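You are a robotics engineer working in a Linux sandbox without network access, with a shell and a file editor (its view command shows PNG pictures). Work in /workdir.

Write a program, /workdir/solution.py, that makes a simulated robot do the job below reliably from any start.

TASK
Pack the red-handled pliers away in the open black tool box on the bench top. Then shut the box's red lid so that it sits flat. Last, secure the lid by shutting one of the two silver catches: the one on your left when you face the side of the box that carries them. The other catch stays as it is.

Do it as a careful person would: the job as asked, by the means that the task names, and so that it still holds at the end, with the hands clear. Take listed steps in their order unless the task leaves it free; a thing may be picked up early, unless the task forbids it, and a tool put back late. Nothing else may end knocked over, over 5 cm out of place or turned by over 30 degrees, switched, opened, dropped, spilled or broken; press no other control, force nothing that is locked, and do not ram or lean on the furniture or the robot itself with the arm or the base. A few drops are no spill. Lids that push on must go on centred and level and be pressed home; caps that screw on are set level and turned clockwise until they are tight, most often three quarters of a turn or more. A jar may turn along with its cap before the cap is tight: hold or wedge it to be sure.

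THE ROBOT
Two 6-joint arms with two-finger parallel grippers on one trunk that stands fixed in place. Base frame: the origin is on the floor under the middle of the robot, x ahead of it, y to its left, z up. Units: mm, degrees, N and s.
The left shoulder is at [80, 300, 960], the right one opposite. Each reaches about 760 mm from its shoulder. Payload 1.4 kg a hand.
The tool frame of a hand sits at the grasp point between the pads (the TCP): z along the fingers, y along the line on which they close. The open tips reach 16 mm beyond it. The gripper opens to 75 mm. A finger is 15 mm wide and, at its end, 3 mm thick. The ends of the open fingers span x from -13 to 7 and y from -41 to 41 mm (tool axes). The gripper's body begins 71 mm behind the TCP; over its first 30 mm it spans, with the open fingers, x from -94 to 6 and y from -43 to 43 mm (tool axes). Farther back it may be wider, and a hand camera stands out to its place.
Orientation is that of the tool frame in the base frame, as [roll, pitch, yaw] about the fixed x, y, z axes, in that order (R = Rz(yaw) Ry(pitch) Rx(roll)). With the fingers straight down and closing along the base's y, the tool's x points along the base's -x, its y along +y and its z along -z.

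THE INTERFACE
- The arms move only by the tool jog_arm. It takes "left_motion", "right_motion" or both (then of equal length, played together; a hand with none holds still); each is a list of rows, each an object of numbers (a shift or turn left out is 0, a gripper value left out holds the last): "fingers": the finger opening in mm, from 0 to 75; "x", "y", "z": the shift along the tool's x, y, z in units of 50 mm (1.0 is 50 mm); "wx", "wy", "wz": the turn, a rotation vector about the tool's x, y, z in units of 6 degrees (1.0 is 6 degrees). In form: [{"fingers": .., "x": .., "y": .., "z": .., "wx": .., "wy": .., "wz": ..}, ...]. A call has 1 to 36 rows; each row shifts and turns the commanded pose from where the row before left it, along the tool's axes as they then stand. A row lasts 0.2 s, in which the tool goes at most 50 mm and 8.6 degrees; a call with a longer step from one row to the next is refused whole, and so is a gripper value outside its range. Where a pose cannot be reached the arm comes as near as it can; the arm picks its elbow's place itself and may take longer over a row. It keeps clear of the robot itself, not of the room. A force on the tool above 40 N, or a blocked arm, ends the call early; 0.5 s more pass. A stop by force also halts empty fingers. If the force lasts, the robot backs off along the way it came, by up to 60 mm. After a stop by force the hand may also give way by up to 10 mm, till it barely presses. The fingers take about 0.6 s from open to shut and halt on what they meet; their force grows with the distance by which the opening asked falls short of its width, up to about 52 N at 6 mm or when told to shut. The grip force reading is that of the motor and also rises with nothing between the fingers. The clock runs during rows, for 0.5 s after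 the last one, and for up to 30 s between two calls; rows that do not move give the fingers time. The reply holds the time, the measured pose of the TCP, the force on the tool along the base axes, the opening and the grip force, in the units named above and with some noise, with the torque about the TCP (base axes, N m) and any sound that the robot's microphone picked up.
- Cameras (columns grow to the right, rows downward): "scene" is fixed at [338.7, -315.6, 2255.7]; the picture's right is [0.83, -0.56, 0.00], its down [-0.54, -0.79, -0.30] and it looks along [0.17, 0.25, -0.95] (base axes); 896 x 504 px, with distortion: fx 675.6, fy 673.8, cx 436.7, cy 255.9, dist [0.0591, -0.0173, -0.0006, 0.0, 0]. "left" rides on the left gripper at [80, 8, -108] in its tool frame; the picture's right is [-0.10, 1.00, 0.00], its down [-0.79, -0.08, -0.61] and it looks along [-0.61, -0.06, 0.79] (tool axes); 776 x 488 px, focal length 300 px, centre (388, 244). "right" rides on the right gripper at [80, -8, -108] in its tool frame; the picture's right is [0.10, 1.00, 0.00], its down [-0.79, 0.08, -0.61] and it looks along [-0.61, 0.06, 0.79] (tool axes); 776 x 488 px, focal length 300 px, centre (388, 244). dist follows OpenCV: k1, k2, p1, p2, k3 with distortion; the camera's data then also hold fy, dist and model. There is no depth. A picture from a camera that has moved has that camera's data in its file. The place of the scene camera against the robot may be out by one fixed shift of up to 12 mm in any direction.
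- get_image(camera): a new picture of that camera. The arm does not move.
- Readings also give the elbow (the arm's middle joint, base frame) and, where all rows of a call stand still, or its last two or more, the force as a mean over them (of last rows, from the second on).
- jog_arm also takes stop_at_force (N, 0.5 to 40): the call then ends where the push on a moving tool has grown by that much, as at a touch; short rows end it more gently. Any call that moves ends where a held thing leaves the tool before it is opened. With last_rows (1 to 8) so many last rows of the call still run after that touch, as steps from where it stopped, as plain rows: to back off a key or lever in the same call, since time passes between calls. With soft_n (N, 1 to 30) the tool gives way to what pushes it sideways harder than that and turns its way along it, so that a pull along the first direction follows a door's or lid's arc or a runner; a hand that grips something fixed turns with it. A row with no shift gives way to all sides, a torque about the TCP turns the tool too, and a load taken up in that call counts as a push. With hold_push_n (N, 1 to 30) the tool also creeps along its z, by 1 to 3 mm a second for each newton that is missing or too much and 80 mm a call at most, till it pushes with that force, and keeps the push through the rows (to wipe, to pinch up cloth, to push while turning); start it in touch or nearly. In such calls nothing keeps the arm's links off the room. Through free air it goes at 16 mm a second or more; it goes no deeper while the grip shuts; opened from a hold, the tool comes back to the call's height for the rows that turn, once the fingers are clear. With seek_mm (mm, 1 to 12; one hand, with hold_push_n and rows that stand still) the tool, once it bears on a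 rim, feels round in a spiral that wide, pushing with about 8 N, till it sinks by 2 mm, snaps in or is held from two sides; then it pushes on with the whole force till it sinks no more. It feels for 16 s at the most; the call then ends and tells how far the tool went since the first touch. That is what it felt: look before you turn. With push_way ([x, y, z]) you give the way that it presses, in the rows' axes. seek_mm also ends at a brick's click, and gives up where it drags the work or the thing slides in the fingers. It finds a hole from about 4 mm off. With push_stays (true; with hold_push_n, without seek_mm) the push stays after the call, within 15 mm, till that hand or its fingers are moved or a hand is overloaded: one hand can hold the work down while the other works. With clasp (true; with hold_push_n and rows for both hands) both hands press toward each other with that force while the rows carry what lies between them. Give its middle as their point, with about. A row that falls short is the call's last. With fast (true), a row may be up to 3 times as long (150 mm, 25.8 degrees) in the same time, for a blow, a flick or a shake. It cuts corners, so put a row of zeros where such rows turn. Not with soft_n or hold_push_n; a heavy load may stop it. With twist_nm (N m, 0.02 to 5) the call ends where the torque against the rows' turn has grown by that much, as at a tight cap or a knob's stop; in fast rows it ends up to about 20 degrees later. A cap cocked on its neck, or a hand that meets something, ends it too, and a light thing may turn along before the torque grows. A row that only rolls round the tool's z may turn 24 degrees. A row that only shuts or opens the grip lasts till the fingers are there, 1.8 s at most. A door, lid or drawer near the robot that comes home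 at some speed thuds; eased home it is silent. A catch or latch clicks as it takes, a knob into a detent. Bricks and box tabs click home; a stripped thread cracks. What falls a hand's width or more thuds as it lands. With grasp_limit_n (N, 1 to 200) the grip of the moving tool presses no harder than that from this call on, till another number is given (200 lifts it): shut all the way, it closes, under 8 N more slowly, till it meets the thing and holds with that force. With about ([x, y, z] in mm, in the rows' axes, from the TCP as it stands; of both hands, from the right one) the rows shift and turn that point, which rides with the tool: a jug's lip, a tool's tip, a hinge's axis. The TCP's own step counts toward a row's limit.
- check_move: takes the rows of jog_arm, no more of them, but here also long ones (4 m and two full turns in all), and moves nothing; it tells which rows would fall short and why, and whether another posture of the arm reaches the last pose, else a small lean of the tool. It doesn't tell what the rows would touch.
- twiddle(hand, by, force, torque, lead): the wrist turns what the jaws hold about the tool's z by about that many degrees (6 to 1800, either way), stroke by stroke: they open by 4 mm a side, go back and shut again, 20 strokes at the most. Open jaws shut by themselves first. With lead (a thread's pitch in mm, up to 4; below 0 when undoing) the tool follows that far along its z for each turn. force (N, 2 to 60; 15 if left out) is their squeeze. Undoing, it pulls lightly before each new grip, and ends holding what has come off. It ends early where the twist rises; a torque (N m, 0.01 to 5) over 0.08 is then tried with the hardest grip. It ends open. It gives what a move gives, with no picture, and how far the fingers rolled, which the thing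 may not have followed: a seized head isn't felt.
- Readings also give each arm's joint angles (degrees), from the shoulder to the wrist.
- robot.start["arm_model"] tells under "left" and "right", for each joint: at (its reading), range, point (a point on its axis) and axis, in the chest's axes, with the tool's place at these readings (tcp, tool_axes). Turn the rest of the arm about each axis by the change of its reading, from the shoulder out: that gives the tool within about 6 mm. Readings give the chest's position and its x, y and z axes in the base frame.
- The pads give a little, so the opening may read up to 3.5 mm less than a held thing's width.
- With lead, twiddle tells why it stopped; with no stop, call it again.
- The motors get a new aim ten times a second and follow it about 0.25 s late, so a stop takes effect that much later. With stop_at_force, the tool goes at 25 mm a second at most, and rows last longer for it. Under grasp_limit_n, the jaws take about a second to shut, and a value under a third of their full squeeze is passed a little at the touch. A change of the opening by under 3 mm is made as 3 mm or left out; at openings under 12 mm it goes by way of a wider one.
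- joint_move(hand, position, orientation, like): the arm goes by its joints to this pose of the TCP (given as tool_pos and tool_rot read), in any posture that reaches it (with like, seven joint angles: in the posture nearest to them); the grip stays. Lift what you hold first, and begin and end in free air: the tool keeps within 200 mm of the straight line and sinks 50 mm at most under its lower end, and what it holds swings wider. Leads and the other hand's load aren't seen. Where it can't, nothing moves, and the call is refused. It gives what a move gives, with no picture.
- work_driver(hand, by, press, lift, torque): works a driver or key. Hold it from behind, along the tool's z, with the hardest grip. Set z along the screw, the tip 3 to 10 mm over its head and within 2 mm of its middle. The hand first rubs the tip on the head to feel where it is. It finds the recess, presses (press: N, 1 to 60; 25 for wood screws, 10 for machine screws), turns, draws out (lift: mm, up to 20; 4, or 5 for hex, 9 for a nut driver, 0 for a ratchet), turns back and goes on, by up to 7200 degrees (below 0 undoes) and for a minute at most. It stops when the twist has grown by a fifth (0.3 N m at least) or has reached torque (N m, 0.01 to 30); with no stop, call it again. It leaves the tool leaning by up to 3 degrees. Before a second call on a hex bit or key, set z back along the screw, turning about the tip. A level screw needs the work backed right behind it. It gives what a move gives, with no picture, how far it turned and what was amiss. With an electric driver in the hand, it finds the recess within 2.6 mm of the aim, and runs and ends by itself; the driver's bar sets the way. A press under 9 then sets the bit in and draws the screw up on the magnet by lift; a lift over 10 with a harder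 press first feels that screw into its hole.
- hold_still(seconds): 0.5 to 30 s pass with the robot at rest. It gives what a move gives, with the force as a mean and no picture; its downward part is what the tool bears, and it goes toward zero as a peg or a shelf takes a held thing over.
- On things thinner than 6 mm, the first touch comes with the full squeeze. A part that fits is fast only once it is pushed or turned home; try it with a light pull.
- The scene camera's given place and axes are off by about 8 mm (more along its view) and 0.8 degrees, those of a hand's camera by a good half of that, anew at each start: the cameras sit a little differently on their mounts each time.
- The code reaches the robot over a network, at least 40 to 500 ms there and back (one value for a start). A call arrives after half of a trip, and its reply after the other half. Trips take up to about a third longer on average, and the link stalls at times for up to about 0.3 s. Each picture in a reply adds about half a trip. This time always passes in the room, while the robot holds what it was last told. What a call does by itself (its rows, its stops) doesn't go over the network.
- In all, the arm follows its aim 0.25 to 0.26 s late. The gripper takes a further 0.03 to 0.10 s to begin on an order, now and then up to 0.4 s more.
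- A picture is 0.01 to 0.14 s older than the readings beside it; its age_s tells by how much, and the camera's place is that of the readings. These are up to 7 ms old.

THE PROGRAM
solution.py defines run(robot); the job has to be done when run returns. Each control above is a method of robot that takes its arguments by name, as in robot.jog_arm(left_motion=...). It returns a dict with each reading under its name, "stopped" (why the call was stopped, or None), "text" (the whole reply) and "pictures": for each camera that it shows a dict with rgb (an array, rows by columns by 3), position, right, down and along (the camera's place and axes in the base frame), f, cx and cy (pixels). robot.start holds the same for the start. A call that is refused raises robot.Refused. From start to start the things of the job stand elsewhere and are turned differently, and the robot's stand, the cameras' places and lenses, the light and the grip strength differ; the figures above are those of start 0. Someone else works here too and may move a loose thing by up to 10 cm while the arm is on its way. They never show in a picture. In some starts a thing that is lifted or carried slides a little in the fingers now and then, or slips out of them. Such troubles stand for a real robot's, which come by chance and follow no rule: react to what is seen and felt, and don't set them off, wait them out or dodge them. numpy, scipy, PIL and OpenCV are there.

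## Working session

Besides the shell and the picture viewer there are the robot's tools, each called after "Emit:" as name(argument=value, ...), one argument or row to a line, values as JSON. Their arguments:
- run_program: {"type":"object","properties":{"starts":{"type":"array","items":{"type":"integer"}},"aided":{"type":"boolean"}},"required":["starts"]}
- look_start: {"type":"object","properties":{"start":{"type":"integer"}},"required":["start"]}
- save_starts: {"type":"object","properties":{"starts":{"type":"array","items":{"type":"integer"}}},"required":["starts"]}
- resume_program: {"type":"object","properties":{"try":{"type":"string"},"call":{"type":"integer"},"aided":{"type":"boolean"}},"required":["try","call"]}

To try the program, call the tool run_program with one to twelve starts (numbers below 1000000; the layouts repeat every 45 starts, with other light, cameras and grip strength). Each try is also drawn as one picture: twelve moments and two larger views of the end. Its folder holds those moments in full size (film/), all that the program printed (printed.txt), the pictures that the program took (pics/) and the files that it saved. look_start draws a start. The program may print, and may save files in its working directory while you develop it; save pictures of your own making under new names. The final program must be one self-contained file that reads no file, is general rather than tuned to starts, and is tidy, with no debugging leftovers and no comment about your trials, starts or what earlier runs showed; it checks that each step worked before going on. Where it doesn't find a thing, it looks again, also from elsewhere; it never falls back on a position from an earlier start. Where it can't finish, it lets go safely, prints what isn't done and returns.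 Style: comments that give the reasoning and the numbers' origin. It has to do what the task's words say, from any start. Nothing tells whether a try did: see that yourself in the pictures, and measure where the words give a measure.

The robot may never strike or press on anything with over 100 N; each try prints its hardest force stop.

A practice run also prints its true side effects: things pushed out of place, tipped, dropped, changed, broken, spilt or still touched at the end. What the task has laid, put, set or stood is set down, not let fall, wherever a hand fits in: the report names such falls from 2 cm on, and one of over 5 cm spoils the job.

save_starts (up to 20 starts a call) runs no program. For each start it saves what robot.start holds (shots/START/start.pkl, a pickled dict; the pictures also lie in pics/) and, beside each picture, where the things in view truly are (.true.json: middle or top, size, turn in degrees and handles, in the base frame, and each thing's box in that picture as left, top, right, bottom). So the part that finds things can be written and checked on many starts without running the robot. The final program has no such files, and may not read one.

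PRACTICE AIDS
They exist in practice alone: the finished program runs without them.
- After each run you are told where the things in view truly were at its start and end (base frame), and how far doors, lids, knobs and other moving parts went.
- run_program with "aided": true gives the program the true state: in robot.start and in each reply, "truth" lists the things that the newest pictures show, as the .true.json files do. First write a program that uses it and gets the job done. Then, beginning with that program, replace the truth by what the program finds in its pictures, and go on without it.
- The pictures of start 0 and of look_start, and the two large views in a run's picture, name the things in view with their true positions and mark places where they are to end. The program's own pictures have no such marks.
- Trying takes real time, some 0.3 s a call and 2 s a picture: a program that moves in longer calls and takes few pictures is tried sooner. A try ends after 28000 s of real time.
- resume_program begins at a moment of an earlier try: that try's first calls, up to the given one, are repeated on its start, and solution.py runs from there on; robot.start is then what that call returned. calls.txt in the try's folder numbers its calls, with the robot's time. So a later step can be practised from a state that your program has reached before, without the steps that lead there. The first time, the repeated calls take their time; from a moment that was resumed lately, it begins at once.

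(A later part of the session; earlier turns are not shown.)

```bash
cd /workdir && sed -n 420,860p solution.py
```

```text
    parts = []
    for edges, frame, screen, kind in ((BODY_EDGES, body[0], lid, DARK), (LID_EDGES, lid[0], body, RED)):
        points = carry(frame, edges[:, 0])
        along, face_a, face_b = np.moveaxis(edges[:, 1:] @ frame[:3, :3].T, 1, 0)
        sight = eye - points
        keep = ((face_a * sight).sum(1) * (face_b * sight).sum(1) < 0) & ~behind(eye, points, *screen)
        keep &= length(points[:, 1:] - HINGE) > 14      # there the two parts run into each other
        if kind == DARK:        # against the lid the body is no darker in every light
            keep &= ~behind(eye, eye + 3 * (points - eye), *screen)
        out = unit(np.cross(along, sight))
        out *= np.sign((out * (face_a + face_b)).sum(1))[:, None]
        parts.append((points[keep], out[keep], np.full(keep.sum(), kind)))
    return [np.concatenate(column) for column in zip(*parts)]


def pliers_outline(eye):
    """The outline of the pliers' two red handles and grey head, as seen from a point of their frame."""
    x = np.linspace(-80, 10, 16)
    y, radius = np.interp(x, [-80, -45, -10, 10], [20.3, 20.7, 18.3, 14.7]), np.interp(x, [-80, 0, 10], [6.3, 7, 7.7])
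    points, outs = [], []
    for side in (-1, 1):
        axis = np.c_[x, side * y, 0 * x]
        sight = unit(eye - axis)
        across = unit(np.cross(np.gradient(axis, axis=0), sight))
        lengthwise = np.cross(sight, across)
        for k, out in [(slice(None), across), (slice(None), -across),
                       ([0] * 3, unit(-lengthwise[0] + np.outer([-0.5, 0, 0.5], across[0]))),
                       ([-1] * 3, 0.7 * unit(lengthwise[-1] + np.outer([-0.5, 0, 0.5], across[-1])))]:
            points.append(axis[k] + out * radius[k, None])
            outs.append(unit(out))
    kinds = np.r_[np.full(sum(map(len, points)), RED), np.full(16, GREY)]
    x = np.linspace(50, 82, 8)
    for side in (-1, 1):                # the jaws' flanks mirror the bench, so only their face shows grey
        points.append(np.c_[x, side * np.interp(x, [68, 86], [12, 6]), np.full(8, 5.5 * np.sign(eye[2]))])
        outs.append(np.tile((0, side, 0), (8, 1)))
    return np.vstack(points), np.vstack(outs), kinds


def fingers_outline(opening):
    """The outline of the fingers as their own camera sees it, in the tool's frame."""
    profile = np.array([(-46.2, 0, -45), (-15.6, 0, 3.7), (-3.9, 0, 16), (6, 0, 16),
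                        (6, 3, 16), (6, 7.2, -9.9), (6.3, 21.6, -45)])
    pieces = [(a + (b - a) * (k + 0.5) / count, b - a)
              for a, b, count in zip(profile, profile[1:], (10, 4, 3, 3, 8, 8)) for k in range(count)]

    def outline(eye):
        points, outs = [], []
        for side in (-1, 1):
            place, along = np.moveaxis((np.array(pieces) + [(0, opening / 2, 0), (0, 0, 0)]) * (1, side, 1), 1, 0)
            points.append(place)
            outs.append(side * unit(np.cross(eye - place, along)))
        return np.vstack(points), np.vstack(outs), np.full(2 * len(pieces), DARK)

    return outline


class Match:
    """An outline fitted to a picture.

    place(d) gives the thing's pose in the camera's frame for so many parameters d, each
    expected to be 0 give or take 1; bend(d, points) gives its shape. The result is d, what the edges
    alone tell about it (information), and how many of the outline's visible points found an edge."""

    def __init__(self, view, outline, place, bend, count, width, screens):
        self.view, self.outline, self.place, self.bend, self.screens = view, outline, place, bend, screens
        self.d = np.zeros(count)
        self.information, self.found, self.share, self.seen = np.zeros((count, count)), 0, 0.0, 0
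        if self.search(width):
            self.refine()

    @property
    def quality(self):
        return self.found * self.share

    def visible(self):
        pose = self.place(self.d)
        points, out, kind = self.outline(inverse(pose)[:3, 3])
        local = carry(pose, self.bend(self.d, points))
        keep = (local[:, 2] > 30) & self.view.shows(self.view.pixels(local))
        for block in self.screens:
            keep &= ~behind(self.view.pose[:3, 3], carry(self.view.pose, local), *block)
        return points[keep], out[keep], kind[keep]

    def search(self, width):
        """Coarse: the most contrast between so many mm inside the outline and as far outside."""
        points, out, kind = self.visible()
        if len(points) < 12:
            return False
        scale = self.view.focal[0] / np.median(carry(self.place(self.d), points)[:, 2])

        def best(width, centre, extent):
            maps = np.stack([cv2.GaussianBlur(m, (0, 0), np.clip(0.6 * width * scale, 1, 9)) for m in self.view.maps])

            def contrast(d):
                poses, bent = self.place(d), self.bend(d, points)
                inner, outer = (self.view.pixels(carry(poses, bent + s * width * out)) for s in (-1, 1))
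                step = np.clip(sample(maps, kind, inner) - sample(maps, kind, outer), -0.3, 0.6)
                return (step * np.where(kind == RED, 1.5, 1)).sum(-1) - 0.3 * (d * d).sum(-1)

            return maximise(contrast, centre - extent, centre + extent, 200, 8)

        # A wide band finds the outline from farther off, but other things can mislead it.
        tries = best(width, self.d, 2.5), best(width, best(2.5 * width, self.d, 3)[0], 0.8)
        self.d = max(tries, key=lambda found: found[1])[0]
        return True

    def refine(self):
        """Fine: robust least squares on the strongest edge across each point of the outline."""
        for span in (9, 6, 4, 3, 3, 2):
            points, out, kind = self.visible()
            if len(points) < 12:
                return

            def at(d, aside=0):
                return self.view.pixels(carry(self.place(d), self.bend(d, points) + aside))

            pixels = at(self.d)
            normal = unit(at(self.d, out) - pixels)
            offset, strength = self.edges(pixels, normal, kind, span)
            slope = slopes(lambda d: (at(d) * normal).sum(-1), self.d, 0.01)
            step = 0 * self.d
            for _ in range(6):      # neighbouring points err alike, so each counts as 2 pixels uncertain
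                weight = (strength > 0.15) / (1 + ((offset - slope @ step) * 3 / span) ** 2) ** 2 / 4
                self.information = slope.T @ (slope * weight[:, None])
                step = np.linalg.solve(self.information + np.eye(len(step)), slope.T @ (weight * offset) - self.d)
            self.d = self.d + step
        hits = (strength > 0.15) & (np.abs(offset) < 1.6)
        self.found, self.seen, self.share = hits.sum(), len(hits), hits.mean()

    def edges(self, pixels, normal, kind, span):
        offsets = np.arange(-span - 1, span + 1.1, 0.5)
        values = sample(self.view.maps, kind[:, None], pixels[:, None] + offsets[:, None] * normal[:, None])
        drop, offsets = values[:, :-4] - values[:, 4:], offsets[2:-2]
        i = np.clip((drop * (1 - 0.4 * (offsets / span) ** 2)).argmax(1), 1, len(offsets) - 2)
        a, b, c = (drop[np.arange(len(i)), i + k] for k in (-1, 0, 1))
        return offsets[i] + 0.5 * np.clip((c - a) / (2 * np.maximum(2 * b - a - c, 1e-6)), -1, 1), b


def red_patches(view):
    """The pixels of each visible red patch, the largest first."""
    red = (view.maps[RED] > 0.5) & (view.hidden == 0)
    _, labels, stats, _ = cv2.connectedComponentsWithStats(red.astype(np.uint8))
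    order = 1 + np.argsort(-stats[1:, cv2.CC_STAT_AREA])
    return [np.argwhere(labels == k)[:, ::-1] for k in order[:12] if stats[k, cv2.CC_STAT_AREA] >= 25]


# ---------------------------------------------------------------- what the robot knows
# The fingertips lie up to 30 mm from where the motors read them, and the cameras are not quite where
# they are said to be. One Kalman filter therefore estimates, from every picture, the places of the
# things together with the errors of the arms (joint offsets, a shifted shoulder) and of the cameras.

BOX, PLIERS, SCENE = slice(0, 3), slice(3, 6), slice(6, 12)
OFFSETS = {'left': slice(12, 18), 'right': slice(27, 33)}
SHOULDER = {'left': slice(18, 21), 'right': slice(33, 36)}
MOUNT = {'left': slice(21, 27), 'right': slice(36, 42)}
OFFSET_SPREAD = np.array([0.6, 0.5, 0.4, 2.2, 2.0, 2.2])    # adds up to the stated 2 to 6 degrees at the hand
SHOULDER_SPREAD = np.array([9, 4, 2])                       # measured with the hand cameras
MOUNT_SPREAD = np.array([4.5, 4.5, 7, 0.45, 0.45, 0.45])    # a good half of the scene camera's stated errors
SCENE_SPREAD = np.array([10, 10, 14, 0.7, 0.7, 0.7])
FRICTION = np.array([0.15, 0.42, 0.38, 0.42, 0.3, 0.27])    # a little under the degrees by which each joint trails


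def lying(place, height):
    """The pose of a thing that lies at place = (x, y, yaw)."""
    place = np.asarray(place, float)
    return shift(place[..., 0], place[..., 1], height) @ turn('z', place[..., 2])


def box_pose(x):
    return lying(x[BOX], BENCH)


def tool_pose(hand, read_angles, x):
    return Arm(hand, x[SHOULDER[hand]]).tool(read_angles + x[OFFSETS[hand]])


class Belief:
    def __init__(self, x, covariance):
        self.x, self.covariance = x, covariance

    def reset(self, part, value, spread):
        """A belief in which this part is known only so roughly, as after a thing was moved."""
        x, covariance = self.x.copy(), self.covariance.copy()
        x[part] = value
        covariance[part, :] = covariance[:, part] = 0
        covariance[part, part] = np.diag(np.square(spread))
        return Belief(x, covariance)

    def loosen(self, part, spread):
        """A belief in which this part may have drifted by so much."""
        covariance = self.covariance.copy()
        covariance[part, part] += np.diag(np.square(spread))
        return Belief(self.x, covariance)

    def observe(self, view, outline, relative, slack, width, screens=(), bend=lambda d, points: points):
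        """Match an outline whose pose in the camera's frame is relative(x), give or take slack (mm, degrees).

        A seventh parameter is left to bend it. Returns the match and the belief that follows from it."""
        expected = relative(self.x)
        slope = slopes(lambda x: difference(expected, relative(x)), self.x)
        root = np.linalg.cholesky(slope @ self.covariance @ slope.T + np.diag(np.repeat(slack, 3) ** 2))
        match = Match(view, outline, lambda d: expected @ displacement(d[..., :6] @ root.T), bend, 7, width, screens)
        gain = self.covariance @ slope.T @ np.linalg.inv(root).T
        learnt = np.eye(6) - np.linalg.inv(np.eye(7) + match.information)[:6, :6]
        return match, Belief(self.x + gain @ match.d[:6], self.covariance - gain @ learnt @ gain.T)


class Rig:
    """The robot, moved and read in true coordinates as far as the belief knows them."""

    def __init__(self, robot):
        self.robot, self.reading, self.clicked = robot, robot.start, False
        arm = np.r_[OFFSET_SPREAD, SHOULDER_SPREAD, MOUNT_SPREAD]
        self.belief = Belief(np.zeros(42), np.diag(np.r_[np.ones(6), SCENE_SPREAD, arm, arm] ** 2))
        self.mount = {hand: inverse(self.read_pose(hand)) @ given_pose(robot.start['pictures'][hand]) for hand in SIDE}
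        self.command = {hand: self.read_angles(hand) for hand in SIDE}
        self.lag = {hand: np.zeros(6) for hand in SIDE}
        self.bias = {hand: np.zeros(6) for hand in SIDE}
        self.astray = {hand: False for hand in SIDE}
        self.load = {hand: None for hand in SIDE}   # the pliers' pose in the tool's frame, while it holds them

    def read_pose(self, hand):
        pose = shift(*self.reading[hand + '_tool_pos'])
        pose[:3, :3] = Rotation.from_euler('xyz', self.reading[hand + '_tool_rot'], degrees=True).as_matrix()
        return pose

    def read_angles(self, hand):
        """From the tool's pose, which is read more finely than the joints are."""
        return Arm(hand).joints(self.read_pose(hand))

    def arm(self, hand):
        return Arm(hand, self.belief.x[SHOULDER[hand]])

    def angles(self, hand):
        return self.read_angles(hand) + self.belief.x[OFFSETS[hand]]

    def tool(self, hand):
        return self.arm(hand).tool(self.angles(hand))

    def camera(self, hand, x):
        """The hand camera's pose in the tool's frame, for the filter's state x."""
        return self.mount[hand] @ displacement(x[MOUNT[hand]])

    def distance(self, hand, tool):
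        return length((self.tool(hand) - tool)[:3, 3])

    def opening(self, hand):
        return self.reading[hand + '_width']

    def holds(self, hand):
        return self.load[hand] is not None

    def picture(self, camera, hands=SIDE):
        """A new view with these hands' arms masked, and the camera's pose as a function of the filter's state."""
        view = View(self.robot.get_image(camera=camera)['pictures'][camera])
        if camera == 'scene':
            def pose(x):
                return view.given @ displacement(x[SCENE])
        else:
            q = Arm(camera).joints(view.given @ inverse(self.mount[camera]))

            def pose(x):
                return tool_pose(camera, q, x) @ self.camera(camera, x)
        view.pose, view.pose_for = pose(self.belief.x), pose
        for hand in hands:
            parts = self.arm(hand).parts(self.angles(hand), self.opening(hand))
            for centres, radii in parts[:4] if hand == camera else parts:
                view.hide_balls(centres, radii, 6)
        if camera in SIDE:      # the fingers' square roots, which loom large so near the lens
            width = self.opening(camera) / 2 + 27
            view.hide(carry(self.tool(camera), corners((-40, -width, -72), (6, width, -62))), 6)
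        return view

    def learn_mount(self, hand, views):
        """The fingers stand still in their camera's pictures, and stay dark where all else is bright at times."""
        view = View(self.robot.start['pictures'][hand])
        view.maps = np.min([view.maps] + [v.maps for v in views], 0)
        match, belief = self.belief.observe(view, fingers_outline(self.opening(hand)),
                                            lambda x: inverse(self.camera(hand, x)), (0.4, 0.1), 2)
        if match.share > 0.8:
            self.belief = belief
        return match.share > 0.8

    def jog(self, motions, **options):
        """Play rows, given for each hand that moves; False if the robot stopped short."""
        return self.note(self.robot.jog_arm(**{hand + '_motion': rows for hand, rows in motions.items()}, **options))

    def note(self, reading):
        self.reading = reading
        self.clicked = self.clicked or 'click' in reading['text'].partition('heard:')[2]
        short = [hand for hand in SIDE if hand + ' hand out of reach' in reading['text']]
        for hand in SIDE:
            if self.opening(hand) < 9:      # the pliers are nowhere thinner than 13 mm, so they have slipped out
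                self.load[hand] = None
            if reading['stopped'] or hand in short:
                self.lose_aim(hand)         # a stop leaves both aims where the tools have got to
        return not reading['stopped'] and not short

    def lose_aim(self, hand):
        self.command[hand], self.lag[hand], self.bias[hand] = self.read_angles(hand), np.zeros(6), np.zeros(6)
        self.astray[hand] = True

    def fix_aim(self, hand):
        """Rows are steps from the aim, which a stop leaves unknown by the joints' sag. A joint move sets it anew."""
        self.lose_aim(hand)
        command = self.command[hand] + Arm(hand).give(self.angles(hand), PLIERS_WEIGHT * self.holds(hand))
        pose = Arm(hand).tool(command)
        turned = Rotation.from_matrix(pose[:3, :3]).as_euler('xyz', degrees=True)
        with contextlib.suppress(self.robot.Refused):       # as at the very end of the arm's reach
            if self.note(self.robot.joint_move(hand=hand, position=pose[:3, 3].tolist(), orientation=turned.tolist(),
                                               like=list(self.reading[hand + '_joint angles']))):
                self.command[hand], self.astray[hand] = command, False

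    def grip(self, hand, opening, force=200):
        # A row that does nothing but open the fingers under load turns the aim; one with the slightest shift does not.
        rows = [{'fingers': float(opening), 'z': 0.001}] + [{}] * 5 if opening else [{'fingers': 0.0}, {}, {}]
        self.jog({hand: rows}, grasp_limit_n=force)
        return self.opening(hand)

    def aim(self, hand, commands, pace=30):
        """Lead the motors through these joint angles at so many mm a row; False if the robot stopped short."""
        commands = np.vstack([self.command[hand], np.clip(commands, JOINT_LOW, JOINT_HIGH)])
        fine = resample(commands, np.linspace(0, 1, 20 * len(commands)))
        poses = Arm(hand).tool(fine)
        steps = difference(poses[:-1], poses[1:])
        cost = np.maximum(length(steps[:, :3]) / pace, length(steps[:, 3:]) / min(7, pace / 3))     # in rows
        cost = np.r_[0, np.cumsum(cost + 1e-9)]
        count = int(cost[-1]) + 2
        marks = np.r_[0, np.linspace(0.4 / count, 1 - 0.4 / count, count), 1] * cost[-1]    # short first and last rows
        rows = rows_through(hand, resample(fine, np.interp(marks, cost, np.linspace(0, 1, len(fine))))) + [{}]
        drift = np.sqrt(cost[-1] * pace / 500)      # the errors change a little with the posture
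        self.belief = self.belief.loosen(OFFSETS[hand], 0.1 * drift * OFFSET_SPREAD).loosen(SHOULDER[hand], [drift] * 3)
        for first in range(0, len(rows), 36):
            if not self.jog({hand: rows[first:first + 36]}):
                return False
        self.command[hand] = commands[-1]
        return True

    def squeeze(self, forces):
        """Hands that already touch something push harder by these forces, and ease off again.

        It is all one call, so that the pushes rise and fall together and none outlasts it."""
        shares = np.r_[np.linspace(0, 1, 7), 1, np.linspace(1, 0, 7)][:, None]
        bends = {hand: Arm(hand).give(self.angles(hand), force) for hand, force in forces.items()}
        return self.jog({hand: rows_through(hand, self.command[hand] + shares * bend) for hand, bend in bends.items()})

    def follow(self, hand, path, pace=30, push=(0, 0, 0)):
        """Go through these true joint angles, leading each joint by its friction; push is a force (N) at each."""
        commands, last = [], self.angles(hand)
        for q, force in zip(path, np.broadcast_to(push + PLIERS_WEIGHT * self.holds(hand), (len(path), 3))):
            self.lag[hand] = np.clip(self.lag[hand] + 3 * (q - last), -FRICTION, FRICTION)
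            lead = self.bias[hand] + self.lag[hand] + Arm(hand).give(q, force)
            commands.append(q - self.belief.x[OFFSETS[hand]] + lead)
            last = q
        return self.aim(hand, commands, pace)

    def settle(self, hand, tool, tolerance=2.0):
        """In free air, work off what the soft joints are short of the place they were last sent to."""
        for _ in range(4):
            miss = tool[:3, 3] - self.tool(hand)[:3, 3]
            if not tolerance < length(miss) < 20:       # more than that is no sag, but a stop
                break
            # The elbow sticks and then jumps by a degree, so the other joints do most of it.
            slope = slopes(lambda q: Arm(hand).tool(q)[:3, 3], self.angles(hand))
            shares = slope.T * np.array([1, 1, 0.4, 3, 3, 0])[:, None]
            step = 0.9 * shares @ np.linalg.solve(slope @ shares + np.eye(3), miss)
            lag = np.clip(self.lag[hand] + 3 * step, -FRICTION, FRICTION)
            command = self.command[hand] + step + lag - self.lag[hand]
            self.bias[hand], self.lag[hand] = self.bias[hand] + step, lag
            self.aim(hand, [command], 8)

    def line(self, hand, tool, pace=10, push=(0, 0, 0)):
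        """Straight to a pose."""
        here = self.tool(hand)
        poses = here @ displacement(np.linspace(0, 1, 9)[1:, None] * difference(here, tool))
        return self.follow(hand, self.arm(hand).joints(poses), pace, push)

    def place(self, hand, tool, tolerance=2.0):
        """Straight to a pose in free air, and exactly."""
        for _ in range(2):
            self.line(hand, tool)
            self.settle(hand, tool, tolerance)
            if self.distance(hand, tool) < 20:
                return
            self.fix_aim(hand)
        raise Trouble('the %s hand does not get to its place' % hand)


def resample(points, shares):
    return np.stack([np.interp(shares, np.linspace(0, 1, len(points)), column) for column in points.T], -1)


def rows_through(hand, commands):
    poses = Arm(hand).tool(commands)
    steps = difference(poses[:-1], poses[1:]) / (50, 50, 50, 6, 6, 6)
    return [dict(zip(('x', 'y', 'z', 'wx', 'wy', 'wz'), step.tolist())) for step in steps]


# ---------------------------------------------------------------- finding the things

CELL = 4.0      # of a map of the bench within the right arm's reach, at the height of flat things
CELLS = np.array([[(x, y, BENCH + 6) for y in np.arange(-760, 200, CELL)] for x in np.arange(420, 920, CELL)])


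def first_of_the_best(tries):
    """Of (match, belief) pairs that fit about equally well, the earliest, which assumes the least change."""
    most = max(match.found for match, _ in tries)
    return next(pair for pair in tries if pair[0].found >= 0.92 * most)


class Sight(Rig):
    """Keeps track of the box, the pliers and what lies about them."""

    def __init__(self, robot):
        super().__init__(robot)
        self.lid, self.box_known = LID_OPEN, False
        self.spread, self.pliers_known = 0.0, False
        self.clutter = np.zeros(CELLS.shape[:2], bool)

    @property
    def box(self):
        return box_pose(self.belief.x)

    @property
    def pliers(self):
        return lying(self.belief.x[PLIERS], BENCH + PLIERS_HEIGHT)

    def box_blocks(self):
        return (body_blocks(self.box) + lid_block(self.box, self.lid) + lid_fittings(self.box, self.lid)
                + catch_block(self.box, LEFT_CATCH) + catch_block(self.box, RIGHT_CATCH))

    def look(self, camera):
        """Take a picture, and bring the belief up to date by the box's outline in it."""
        view = self.picture(camera)
        tries = [self.match_box(view, self.belief)] if self.box_known else []
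        if not tries or (tries[0][0].seen > 60 and tries[0][0].share < 0.55):
            # Not where it was, or not seen yet. A place elsewhere has to fit clearly better.
            tries += [self.match_box(view, self.belief.reset(BOX, place, (25, 25, 7)))
                      for place in self.box_guesses(view)]
        scores = [match.found * (1.3 if self.box_known and i == 0 else 1) for i, (match, _) in enumerate(tries)]
        view.has_box = False
```

```bash
cd /workdir && sed -n 860,1280p solution.py
```

```text
        view.has_box = False
        if tries:
            match, belief = tries[int(np.argmax(scores))]
            if match.found >= 25 and match.share >= 0.5:
                self.belief, self.box_known, view.has_box = belief, True, True
                view.pose = view.pose_for(belief.x)
        return view

    def box_stayed(self, hand):
        """A last look before the hand closes in. It refines the box's place; False if someone has moved the box."""
        ends = [(-200, 0, 0), (200, 0, 0)]
        before = carry(self.box, ends)
        if not self.look(hand).has_box:
            self.look('scene')
        return length(carry(self.box, ends) - before).max() < 20

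    def match_box(self, view, belief, lid=None):
        return belief.observe(view, lambda eye: box_outline(eye, self.lid if lid is None else lid),
                              lambda x: inverse(view.pose_for(x)) @ box_pose(x), (1.0, 0.2), 5)

    def fit_lid(self, camera):
        """Take a picture, and settle which of these angles the lid stands at: shut, ajar or open."""
        view = self.picture(camera)
        tries = [self.match_box(view, self.belief, lid) + (lid,) for lid in (0, 6, 12, LID_OPEN)]
        match, belief, lid = max(tries, key=lambda t: t[0].quality)
        if match.found < 40 or match.share < 0.55:
            return False
        self.belief, self.lid = belief, lid
        return True

    def box_guesses(self, view):
        """Places to try, from the large red patches: one of them is the lid."""
        lid_middle = carry(lid_frame(self.lid), [(0, 0, RIM + 35)])[0]
        for patch in red_patches(view)[:2]:
            x, y, _ = np.median(view.on_level(patch, BENCH + lid_middle[2]), 0)
            if len(patch) > 1500 and 400 < x < 1000 and abs(y) < 560:
                for yaw in range(-54, 55, 18):
                    yield (*((x, y) - carry(turn('z', yaw), [lid_middle])[0, :2]), yaw)

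    def match_pliers(self, view, belief, pose, slack, spread):
        """As Belief.observe, for pliers at pose(x) that stand open by about so much; the match tells by how much."""
        match, belief = belief.observe(view, pliers_outline, lambda x: inverse(view.pose_for(x)) @ pose(x), slack, 3,
                                       self.box_blocks(), lambda d, points: spread_out(points, spread + 5 * d[..., 6]))
        match.spread = max(0.0, spread + 5 * match.d[6])
        match.good = match.found >= 35 and match.share > 0.62
        return match, belief

    def pliers_guesses(self, view, height, inside):
        """Places and spreads to try, from each red patch that may be a handle."""
        lid = (self.box @ lid_frame(self.lid), (-212, -125, RIM - 12), (212, 116, LID_TOP + 12))
        for patch in red_patches(view):
            spots = view.on_level(patch, height)
            spots = spots[~behind(view.pose[:3, 3], spots, *lid)]
            if len(spots) < 0.7 * len(patch):
                continue
            x, y, _ = middle = (np.percentile(spots, 5, 0) + np.percentile(spots, 95, 0)) / 2
            in_box = block_distance(middle[None], *solid_box(self.box)[0])[0] < 0
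            if in_box == inside and 440 < x < 950 and -750 < y < 450:
                # Its long axis gives that handle's direction, but not its sign, nor which handle it is.
                axis = np.linalg.eigh(np.cov(spots[:, :2].T))[1][:, 1]
                guesses = []
                for flip, side, spread in itertools.product((0, 180), (-1, 1), (0, 24)):
                    yaw = np.degrees(np.arctan2(axis[1], axis[0])) + flip + side * (spread / 2 + 3)
                    handle = spread_out(np.array([(-35, 19 * side, 0)]), spread)
                    guesses.append(((*carry(lying((x, y, yaw), 0), -handle)[0, :2], yaw), spread))
                yield guesses

    def find_pliers(self, view, inside=False):
        """Search a view for the pliers, lying on the bench or else inside the box."""
        height = BENCH + PLIERS_HEIGHT + inside * BOX_FLOOR

        def attempt(belief, spread):
            return self.match_pliers(view, belief, lambda x: lying(x[PLIERS], height), (1.0, 0.5), spread)

        tries = []
        if self.pliers_known and not inside:
            tries.append(attempt(self.belief.loosen(PLIERS, (4, 4, 2)), self.spread))
            match = tries[0][0]     # where they are expected, less will do: from close by only part of them shows
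            match.good = match.found >= 25 and match.share > 0.5
        for guesses in itertools.islice(self.pliers_guesses(view, height, inside), 4):
            if any(match.good and match.share > 0.8 for match, _ in tries):
                break
            tries += [attempt(self.belief.reset(PLIERS, place, (12, 12, 6)), spread) for place, spread in guesses]
        tries = [(match, belief) for match, belief in tries if match.good]
        if tries:
            match, self.belief = first_of_the_best(tries)
            self.spread, self.pliers_known = match.spread, True
            view.pose = view.pose_for(self.belief.x)
            self.note_clutter(view)
        return bool(tries)

    def note_clutter(self, view):
        """Map the sharp edges on the bench: those of other things, and its own. Stains and shadows are softer."""
        light, square = np.log(view.rgb + 15), np.ones((5, 5), np.uint8)
        sharp = (cv2.dilate(light, square) - cv2.erode(light, square)).max(-1) > 0.24
        hidden = cv2.dilate(view.hidden, square, iterations=10) > 0
        eye, points = view.pose[:3, 3], CELLS.reshape(-1, 3)
        pixels = view.project(points)
        seen = view.shows(pixels) & (sample(hidden[None], 0, pixels.round()) == 0) & (unit(eye - points)[:, 2] > 0.6)
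        for frame, low, high in self.box_blocks() + solid_box(self.box):
            seen &= ~behind(eye, points, frame, np.subtract(low, 15), np.add(high, 15))
        self.clutter.flat[seen] = sample(sharp[None], 0, pixels[seen].round())
        self.clutter.flat[length(points[:, None] - pliers_balls(self.pliers, self.spread)[0]).min(1) < 22] = False

    def free_room(self, points):
        """How far these points are, over the bench, from anything on that map. Hollows under 80 mm count as full."""
        near = ndimage.distance_transform_edt(np.pad(~self.clutter, 1)) * CELL <= 40
        room = 40 - ndimage.distance_transform_edt(near) * CELL
        cells = 1 + np.moveaxis(points - CELLS[0, 0], -1, 0)[:2] / CELL
        return ndimage.map_coordinates(room, cells, order=1, mode='nearest')


# ---------------------------------------------------------------- moving about

def pointing(place, heading, tilt, roll=0.0):
    """A tool pose whose fingers lean from straight down toward a heading."""
    attitude = turn('z', heading) @ turn('y', -np.asarray(tilt)) @ DOWN @ turn('z', roll)
    return shift(*np.moveaxis(place, -1, 0)) @ attitude


def resting(hand):
    """Drawn back from the bench, out of the other arm's way and the scene camera's."""
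    return pointing(np.array([270, 340.0 * SIDE[hand], 1010]), 10 * SIDE[hand], 10)


class Mover(Sight):
    """Plans and drives collision-free moves."""

    def obstacles(self, hand):
        """All that a hand passes at a distance: flat things on the bench count as a 20 mm layer."""
        other = OTHER[hand]
        return (bench_block(20) + room_blocks(self.box) + self.box_blocks() + self.arm(other).blocks(self.angles(other))
                + ([(self.tool(other) @ self.load[other], (-88, -28, -8), (88, 28, 8))] if self.holds(other) else []))

    def balls(self, hand, q):
        return self.arm(hand).balls(q, self.opening(hand), self.load[hand])

    def over_bench(self, hand, q):
        """How far in from the bench's edge the carried pliers are, so that a slip would not take them to the floor."""
        return (self.arm(hand).tool(q) @ self.load[hand])[..., 0, 3] - BENCH_EDGE if self.holds(hand) else np.inf

    def over_box(self, hand, q):
        """How far the carried pliers would be from the box, should they swing down in the fingers."""
        if not self.holds(hand):
            return np.inf
        tool = self.arm(hand).tool(q)
        (centres, radii), grip = pliers_balls(tool @ self.load[hand]), tool[..., None, :3, 3]
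        ways = [unit(unit(centres - grip) - (0, 0, down)) for down in (0.6, 1.5, 9)]
        reach = length(centres - grip)[..., None]
        return least(*[clearance((grip + reach * way, radii), solid_box(self.box)) for way in ways])

    def route(self, hand, goal, blocks):
        """A path of joint angles: straight, or bent as little as keeps 35 mm clear (less near its ends)."""
        start, t = self.angles(hand), np.linspace(0, 1, 21)[:, None]

        def path(bends):
            aside = (1 - t) * bends[..., None, :6] + t * bends[..., None, 6:]
            return start + t * (goal - start) + 3 * t * (1 - t) * aside

        def rooms(bends):
            q = path(bends)
            return np.stack(np.broadcast_arrays(least(clearance(self.balls(hand, q), blocks), 35 + joint_room(q)),
                                                20 + self.over_bench(hand, q) / 3, 25 + self.over_box(hand, q)), -1)

        def score(bends):       # the arm's own clearance counts most
            return np.minimum((rooms(bends) - wanted).min(-2), 0) @ (1, 0.7, 0.3) - 0.06 * length(bends)

        bends = np.zeros(12)
        straight = rooms(bends)
        wanted = least(35, straight[0] - 2 + 120 * t, straight[-1] - 2 + 120 * t[::-1])
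        if (straight < wanted).any():
            reach = np.tile([50, 70, 70, 70, 50, 50], 2)
            bends, _ = maximise(score, -reach, reach, 120, 12)
            if (rooms(bends) < np.minimum(wanted - 2, 15))[:, :2].any():
                raise Trouble('the %s arm has no clear way' % hand)
        return path(bends)

    def travel(self, hand, tool, pace=35):
        """Through free air to a pose. A slip in either hand stops the robot, but is no reason not to go on."""
        for _ in range(3):
            if self.astray[hand]:
                self.fix_aim(hand)
            self.bias[hand] = np.zeros(6)
            path = self.route(hand, self.arm(hand).joints(tool), self.obstacles(hand))
            self.follow(hand, path[1:], pace)
            if self.distance(hand, tool) < 25:
                return
            if self.reading['stopped'] and 'left the tool' not in self.reading['stopped']:
                break
            self.lose_aim(hand)
        raise Trouble('the %s arm was stopped on its way' % hand)

    def parked(self, hand):
        return self.distance(hand, resting(hand)) < 40

    def park(self, hand):
        if not self.parked(hand) and not self.holds(hand):
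            self.travel(hand, resting(hand))

    def lift_off(self, hand):
        """Ease a push, then draw the fingers back along themselves."""
        clear = self.tool(hand) @ shift(z=-50)
        for _ in range(3):      # the robot stops once if it takes the lid for a held thing that slips
            if self.follow(hand, [self.angles(hand)], 12) and self.line(hand, clear):
                break

    def face(self, hand, target, eye, roll=0.0):
        """Bring the hand's camera as near to eye as is safe, so that a point shows above the fingers in its picture."""
        arm, blocks = self.arm(hand), self.obstacles(hand)

        def score(q):
            camera = arm.tool(q) @ self.mount[hand]
            sight = unit(carry(inverse(camera), [target])[..., 0, :])
            room = clearance(self.balls(hand, q), blocks)
            return (4 * np.minimum(room - 50, 0) - length(camera[..., :3, 3] - eye)
                    - 400 * length(sight - unit(np.array([0, -0.36, 1]))) - 0.5 * np.abs(q[..., 5] - roll))

        q, _ = maximise(score, (-60, -30, 35, -70, 25, -100), (75, 90, 150, 75, 155, 100), 150)
        self.travel(hand, arm.tool(q))

    def view_from(self, hand, target, eye, roll=0.0):
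        self.face(hand, target, eye, roll)
        return self.look(hand)

    def find_box(self):
        self.look('scene')
        for hand in SIDE:       # a wrist may start right beside the open lid, so it draws back more than it rises
            self.line(hand, shift(x=-70, z=40) @ self.tool(hand), 25)
        for _ in range(3):
            if self.look('scene').has_box:
                return
            for hand in SIDE:
                self.line(hand, resting(hand), 25)
                if self.look(hand).has_box:
                    return
        raise Trouble('the tool box was not found')

    def survey(self):
        """Look the scene over afresh, with both arms out of the picture."""
        for hand in SIDE:
            self.park(hand)
        self.belief = self.belief.loosen(BOX, (8, 8, 2))
        return self.look('scene')

    def calibrate(self, hand):
        """Views of the box from several sides, with the wrist turned differently, give the arm's errors."""
        self.grip(hand, OPEN)
        middle, side = carry(self.box, [(-40, 40, 110)])[0], SIDE[hand]
        eyes = [(340, 260 * side, 1200), (400, middle[1] + 80 * side, 1260), (480, middle[1] + 400 * side, 1180)]
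        before, views = self.belief, []
        for round_ in range(3):
            views += [self.view_from(hand, middle, np.add(eye, (-40 * round_, 0, 40 * round_)), roll * (-1) ** round_)
                      for eye, roll in zip(eyes, (0, 40, -40))]
            # Go through them again, the clearest first, so that no doubtful one misleads the rest.
            self.belief = before
            mounted, left = self.learn_mount(hand, views), list(views)
            while left:
                tries = [self.match_box(view, self.belief) + (view,) for view in left]
                match, belief, view = max(tries, key=lambda t: t[0].found * t[0].share ** 3)
                if match.found < 40 or match.share < 0.6:
                    break
                self.belief = belief
                left.remove(view)
            if len(views) - len(left) >= 3 and (mounted or round_ == 2):
                return
        raise Trouble("the %s hand's camera does not find the tool box" % hand)


# ---------------------------------------------------------------- picking up the pliers

# Where the pads meet the pliers: the right hand takes them with its tips on the bench, the left one in free air.
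PAD = {'right': shift(-2, 0, 9), 'left': shift(-2, 0, -1)}
BEARING = np.array([0, 0, -2.5])    # N; it takes the soft arm some 20 mm farther down, if nothing is there
HANDLES, JAWS = -32.0, 49.0         # where the pliers' sides run parallel, as near to their centre of mass as may be
ENOUGH_ROOM = 12.0          # twice the error with which a hand is placed
# A grasp is (x, heading, tilt, lean): the fingers close across the pliers at x, and slant along them by tilt.
# Between these places the pliers taper and slip out. A sideways lean gains reach, but lifts one fingertip.
GRASPS = np.array([(x, heading, tilt, lean) for x, most in ((HANDLES - 14, 4), (HANDLES + 6, 4), (JAWS, 10))
                   for heading in (0, 180) for tilt in (0, 12, 24, 32, 38, 43) for lean in (0, -most, most)], float)


def grasp(x, heading, tilt, lean=0.0, hand='right'):
    """The tool in the pliers' frame."""
    return shift(x) @ turn('x', lean) @ turn('z', heading) @ turn('y', -tilt) @ DOWN @ inverse(PAD[hand])


def grasp_opening(x, spread):
    return np.minimum(pliers_width(x, spread) + 26, OPEN)


def hover(tool):
    """The fingertips some 25 mm above anything flat, and a little drawn back, which saves reach."""
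    return shift(z=26) @ tool @ shift(z=-16)


def touch_down(arms, hand, tool):
    """From just above, until the fingertips or their load bear lightly on what is under them."""
    arms.line(hand, tool, 8)
    arms.follow(hand, [arms.angles(hand)], 8, BEARING - PLIERS_WEIGHT * arms.holds(hand))


def rate_grasps(arms, pliers, spread, cost):
    """The room that each of GRASPS leaves, and its merit. One with a high cost is only a last resort."""
    x, _, tilt, lean = GRASPS.T
    tool, spread = pliers[..., None, :, :] @ grasp(*GRASPS.T), np.asarray(spread)[..., None]
    arm, opening, blocks = arms.arm('right'), grasp_opening(x, spread), room_blocks(arms.box) + arms.box_blocks()
    rooms = [2.5 * (opening - pliers_width(x, spread)) - 25]
    for pose in (tool, hover(tool)):
        q, room = arm.reach(pose)
        balls = arm.balls(q, OPEN)
        rooms += [room, clearance(balls, blocks), 8 + clearance(balls, bench_block(14), BEYOND_FINGERS)]
    tips = least(*[arms.free_room((tool @ shift(0, side * (opening / 2 + 2), 9))[..., :3, 3]) for side in (-1, 1)])
    room = least(*rooms, 3 + np.maximum(tips, 0), np.maximum(30 - 3 * cost, 4))
    return room, np.minimum(room, 24) - 0.5 * cost - 0.08 * np.abs(tilt - 38) - 0.4 * np.abs(lean)


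def still_there(arms):
    """A last close look. It refines the pliers' place; False if someone has moved them."""
    before = pliers_balls(arms.pliers, arms.spread)[0]
    found = arms.find_pliers(arms.look('right'))
    return found and length(pliers_balls(arms.pliers, arms.spread)[0] - before).max() < 22


def pick_up(arms, plan):
    arms.grip('right', grasp_opening(plan[0], arms.spread))
    arms.travel('right', hover(arms.pliers @ grasp(*plan)))
    if not still_there(arms):
        return False
    tool = arms.pliers @ grasp(*plan)
    arms.place('right', hover(tool), 2.5)
    touch_down(arms, 'right', tool)
    if abs(arms.grip('right', 0) - pliers_width(plan[0])) < 6:
        arms.load['right'], arms.spread = inverse(grasp(*plan[:3])), 0.0
    else:
        arms.grip('right', grasp_opening(plan[0], arms.spread))
    arms.line('right', hover(tool))
    return arms.holds('right')


# ---------------------------------------------------------------- drawing the pliers within reach
# Far off, the hand can only close crosswise to the arm. Pliers that lie otherwise, or are hemmed in,
# are first swung round with the shut fingertips. A push on a handle from outside also shuts them.

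# A swing is (the side of the pliers, x, 1 from outside or -1 from between the handles, the push's skew, mm).
SWINGS = np.array([(side, x, face, skew, mm) for side in (-1, 1) for x in (-77, -64, -44, -22, 8, 36, 60, 76)
                   for face in (1, -1) if face > 0 or x < -30 for skew in (0, -25, 25) for mm in (20, 40, 65, 95)])
# A posture is (veer from the arm's bearing, tilt, roll).
POSTURES = np.array([(veer, tilt, roll) for veer in (0, -25, 18, 35) for tilt in (0, 25, 40, 48, 53, 57)
                     for roll in (0, -45, 45, -65, 65, -90, 90)], float)


def swung(pliers, swing, share):
    """The pliers after this share of a push. A thing that slides on a table turns about the point
    r^2 / d beyond its centre of mass, where d is the push's lever and r its support's radius."""
    side, x, face, skew, distance = np.moveaxis(swing, -1, 0)
    way = shift(PLIERS_CENTRE) @ turn('z', skew - 90 * side * face)
    along, lever = np.moveaxis((inverse(way) @ shift(x, side * pliers_width(x) / 2))[..., :2, 3], -1, 0)
    centre, radius = way @ shift(y=-52 ** 2 / lever), np.hypot(along, lever + 52 ** 2 / lever) * np.sign(lever)
    return pliers @ centre @ turn('z', -np.degrees(share * distance / radius)) @ inverse(centre)


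def hook(pliers, spread, swing, posture, share):
    """The tool at this share of a swing; at 0 it is still clear of the pliers, whose handles are 14 mm thick."""
    (side, x, face, _, _), (veer, tilt, roll) = np.moveaxis(swing, -1, 0), np.moveaxis(posture, -1, 0)
    start, now = pliers @ shift(x), swung(pliers, swing, share)
    heading = Arm('right').bearing(start[..., :3, 3]) + veer
    # Fingers that slant across the pliers meet them before their tips do.
    fingers = pointing(np.zeros(3), heading, tilt)[..., :3, 2]
    slant = np.maximum(side * face * (fingers * now[..., :3, 1]).sum(-1) / -fingers[..., 2], 0)
    touched = pliers_width(x, spread * ((face < 0) | (share == 0))) / 2 - 14 * (face < 0)
    aside = touched + face * (4 + 10 * slant if share else 13 + 6 * slant)
    tip = now @ shift(x, side * np.maximum(aside, -3), TIP_RADIUS - PLIERS_HEIGHT)
    return pointing(tip[..., :3, 3], heading, tilt, roll) @ inverse(TIP)


def plan_swing(arms, cost, merit_now):
    """The swing that leaves the best grasp and shoves the pliers against nothing. None if none helps."""
    arm, blocks = arms.arm('right'), room_blocks(arms.box) + arms.box_blocks()
    # A fifth more of the stroke has to be in reach: an arm that pushes outward at full stretch may vault over its tips.
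    tools = [hook(arms.pliers, arms.spread, SWINGS[:, None], POSTURES, share) for share in (0, 0.5, 1, 1.2)]
    angles, reaches = arm.reach(np.stack([hover(tools[0])] + tools))
    room = reaches.min(0)
    for q in angles[:-1]:
        left = room >= 4
        balls = arm.balls(q[left], 0)
        room[left] = least(room[left], clearance(balls, blocks), 8 + clearance(balls, bench_block(16), BEYOND_FINGERS))
    landing = arms.free_room((tools[0] @ TIP)[..., :3, 3])
    ease = 4 * np.minimum(room - 16, 0) + 3 * np.minimum(landing - 12, 0) - np.abs(POSTURES) @ (0.03, 0.05, 0.01)

    poses = np.stack([swung(arms.pliers, SWINGS, share) for share in np.linspace(0, 1, 7)])
    centres, radii = pliers_balls(poses)
    intrusion = np.maximum(0, -least((arms.free_room(centres) - radii - 3).min(-1), poses[..., 0, 3] - BENCH_EDGE - 45,
                                     clearance((centres, radii), solid_box(arms.box)) - 12))
    _, x, face, skew, distance = SWINGS.T
    merit = rate_grasps(arms, poses[-1], arms.spread * (x > 0), cost)[1].max(-1)
    gain = merit - 6 * np.sqrt(np.maximum(ENOUGH_ROOM - merit, 0)) - 0.8 * np.minimum(merit, 0)
    # A push may slide off if it is skew or near an end. One from between the handles opens them, so another follows.
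    effort = 0.04 * distance + 0.4 * np.abs(skew) + 12 * (np.abs(x) > 70) + 25 * (face < 0)
    value = (gain - 3 * (intrusion.max(0) - intrusion[0]) - effort)[:, None] + ease
    value[(room < 4) | (merit < merit_now + 3)[:, None]] = -np.inf
    swing, posture = np.unravel_index(value.argmax(), value.shape)
    return (SWINGS[swing], POSTURES[posture]) if np.isfinite(value.max()) else None


def nudge(arms, plan):
    def tool(share):
        return hook(arms.pliers, arms.spread, *plan, share)

    arms.grip('right', 0)
    arms.travel('right', hover(tool(0)))
    arms.settle('right', hover(tool(0)), 3)
    touch_down(arms, 'right', tool(0))
    level = shift(z=(arms.tool('right') - tool(0))[2, 3].clip(-6, 6))
    stroke = np.stack([level @ tool(share) for share in np.linspace(0.1, 1, 10)])
    drag = 1.8 * unit((stroke[-1] - stroke[0])[:3, 3])      # N; the friction would keep the soft arm 15 mm behind
    arms.follow('right', arms.arm('right').joints(stroke), 8, drag + BEARING)
    arms.follow('right', [arms.angles('right')], 8)
    arms.line('right', hover(arms.tool('right')))
    after = swung(arms.pliers, plan[0], 1)
    yaw = np.degrees(np.arctan2(after[1, 0], after[0, 0]))
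    arms.belief = arms.belief.reset(PLIERS, (*after[:2, 3], yaw), (15, 15, 10))
```

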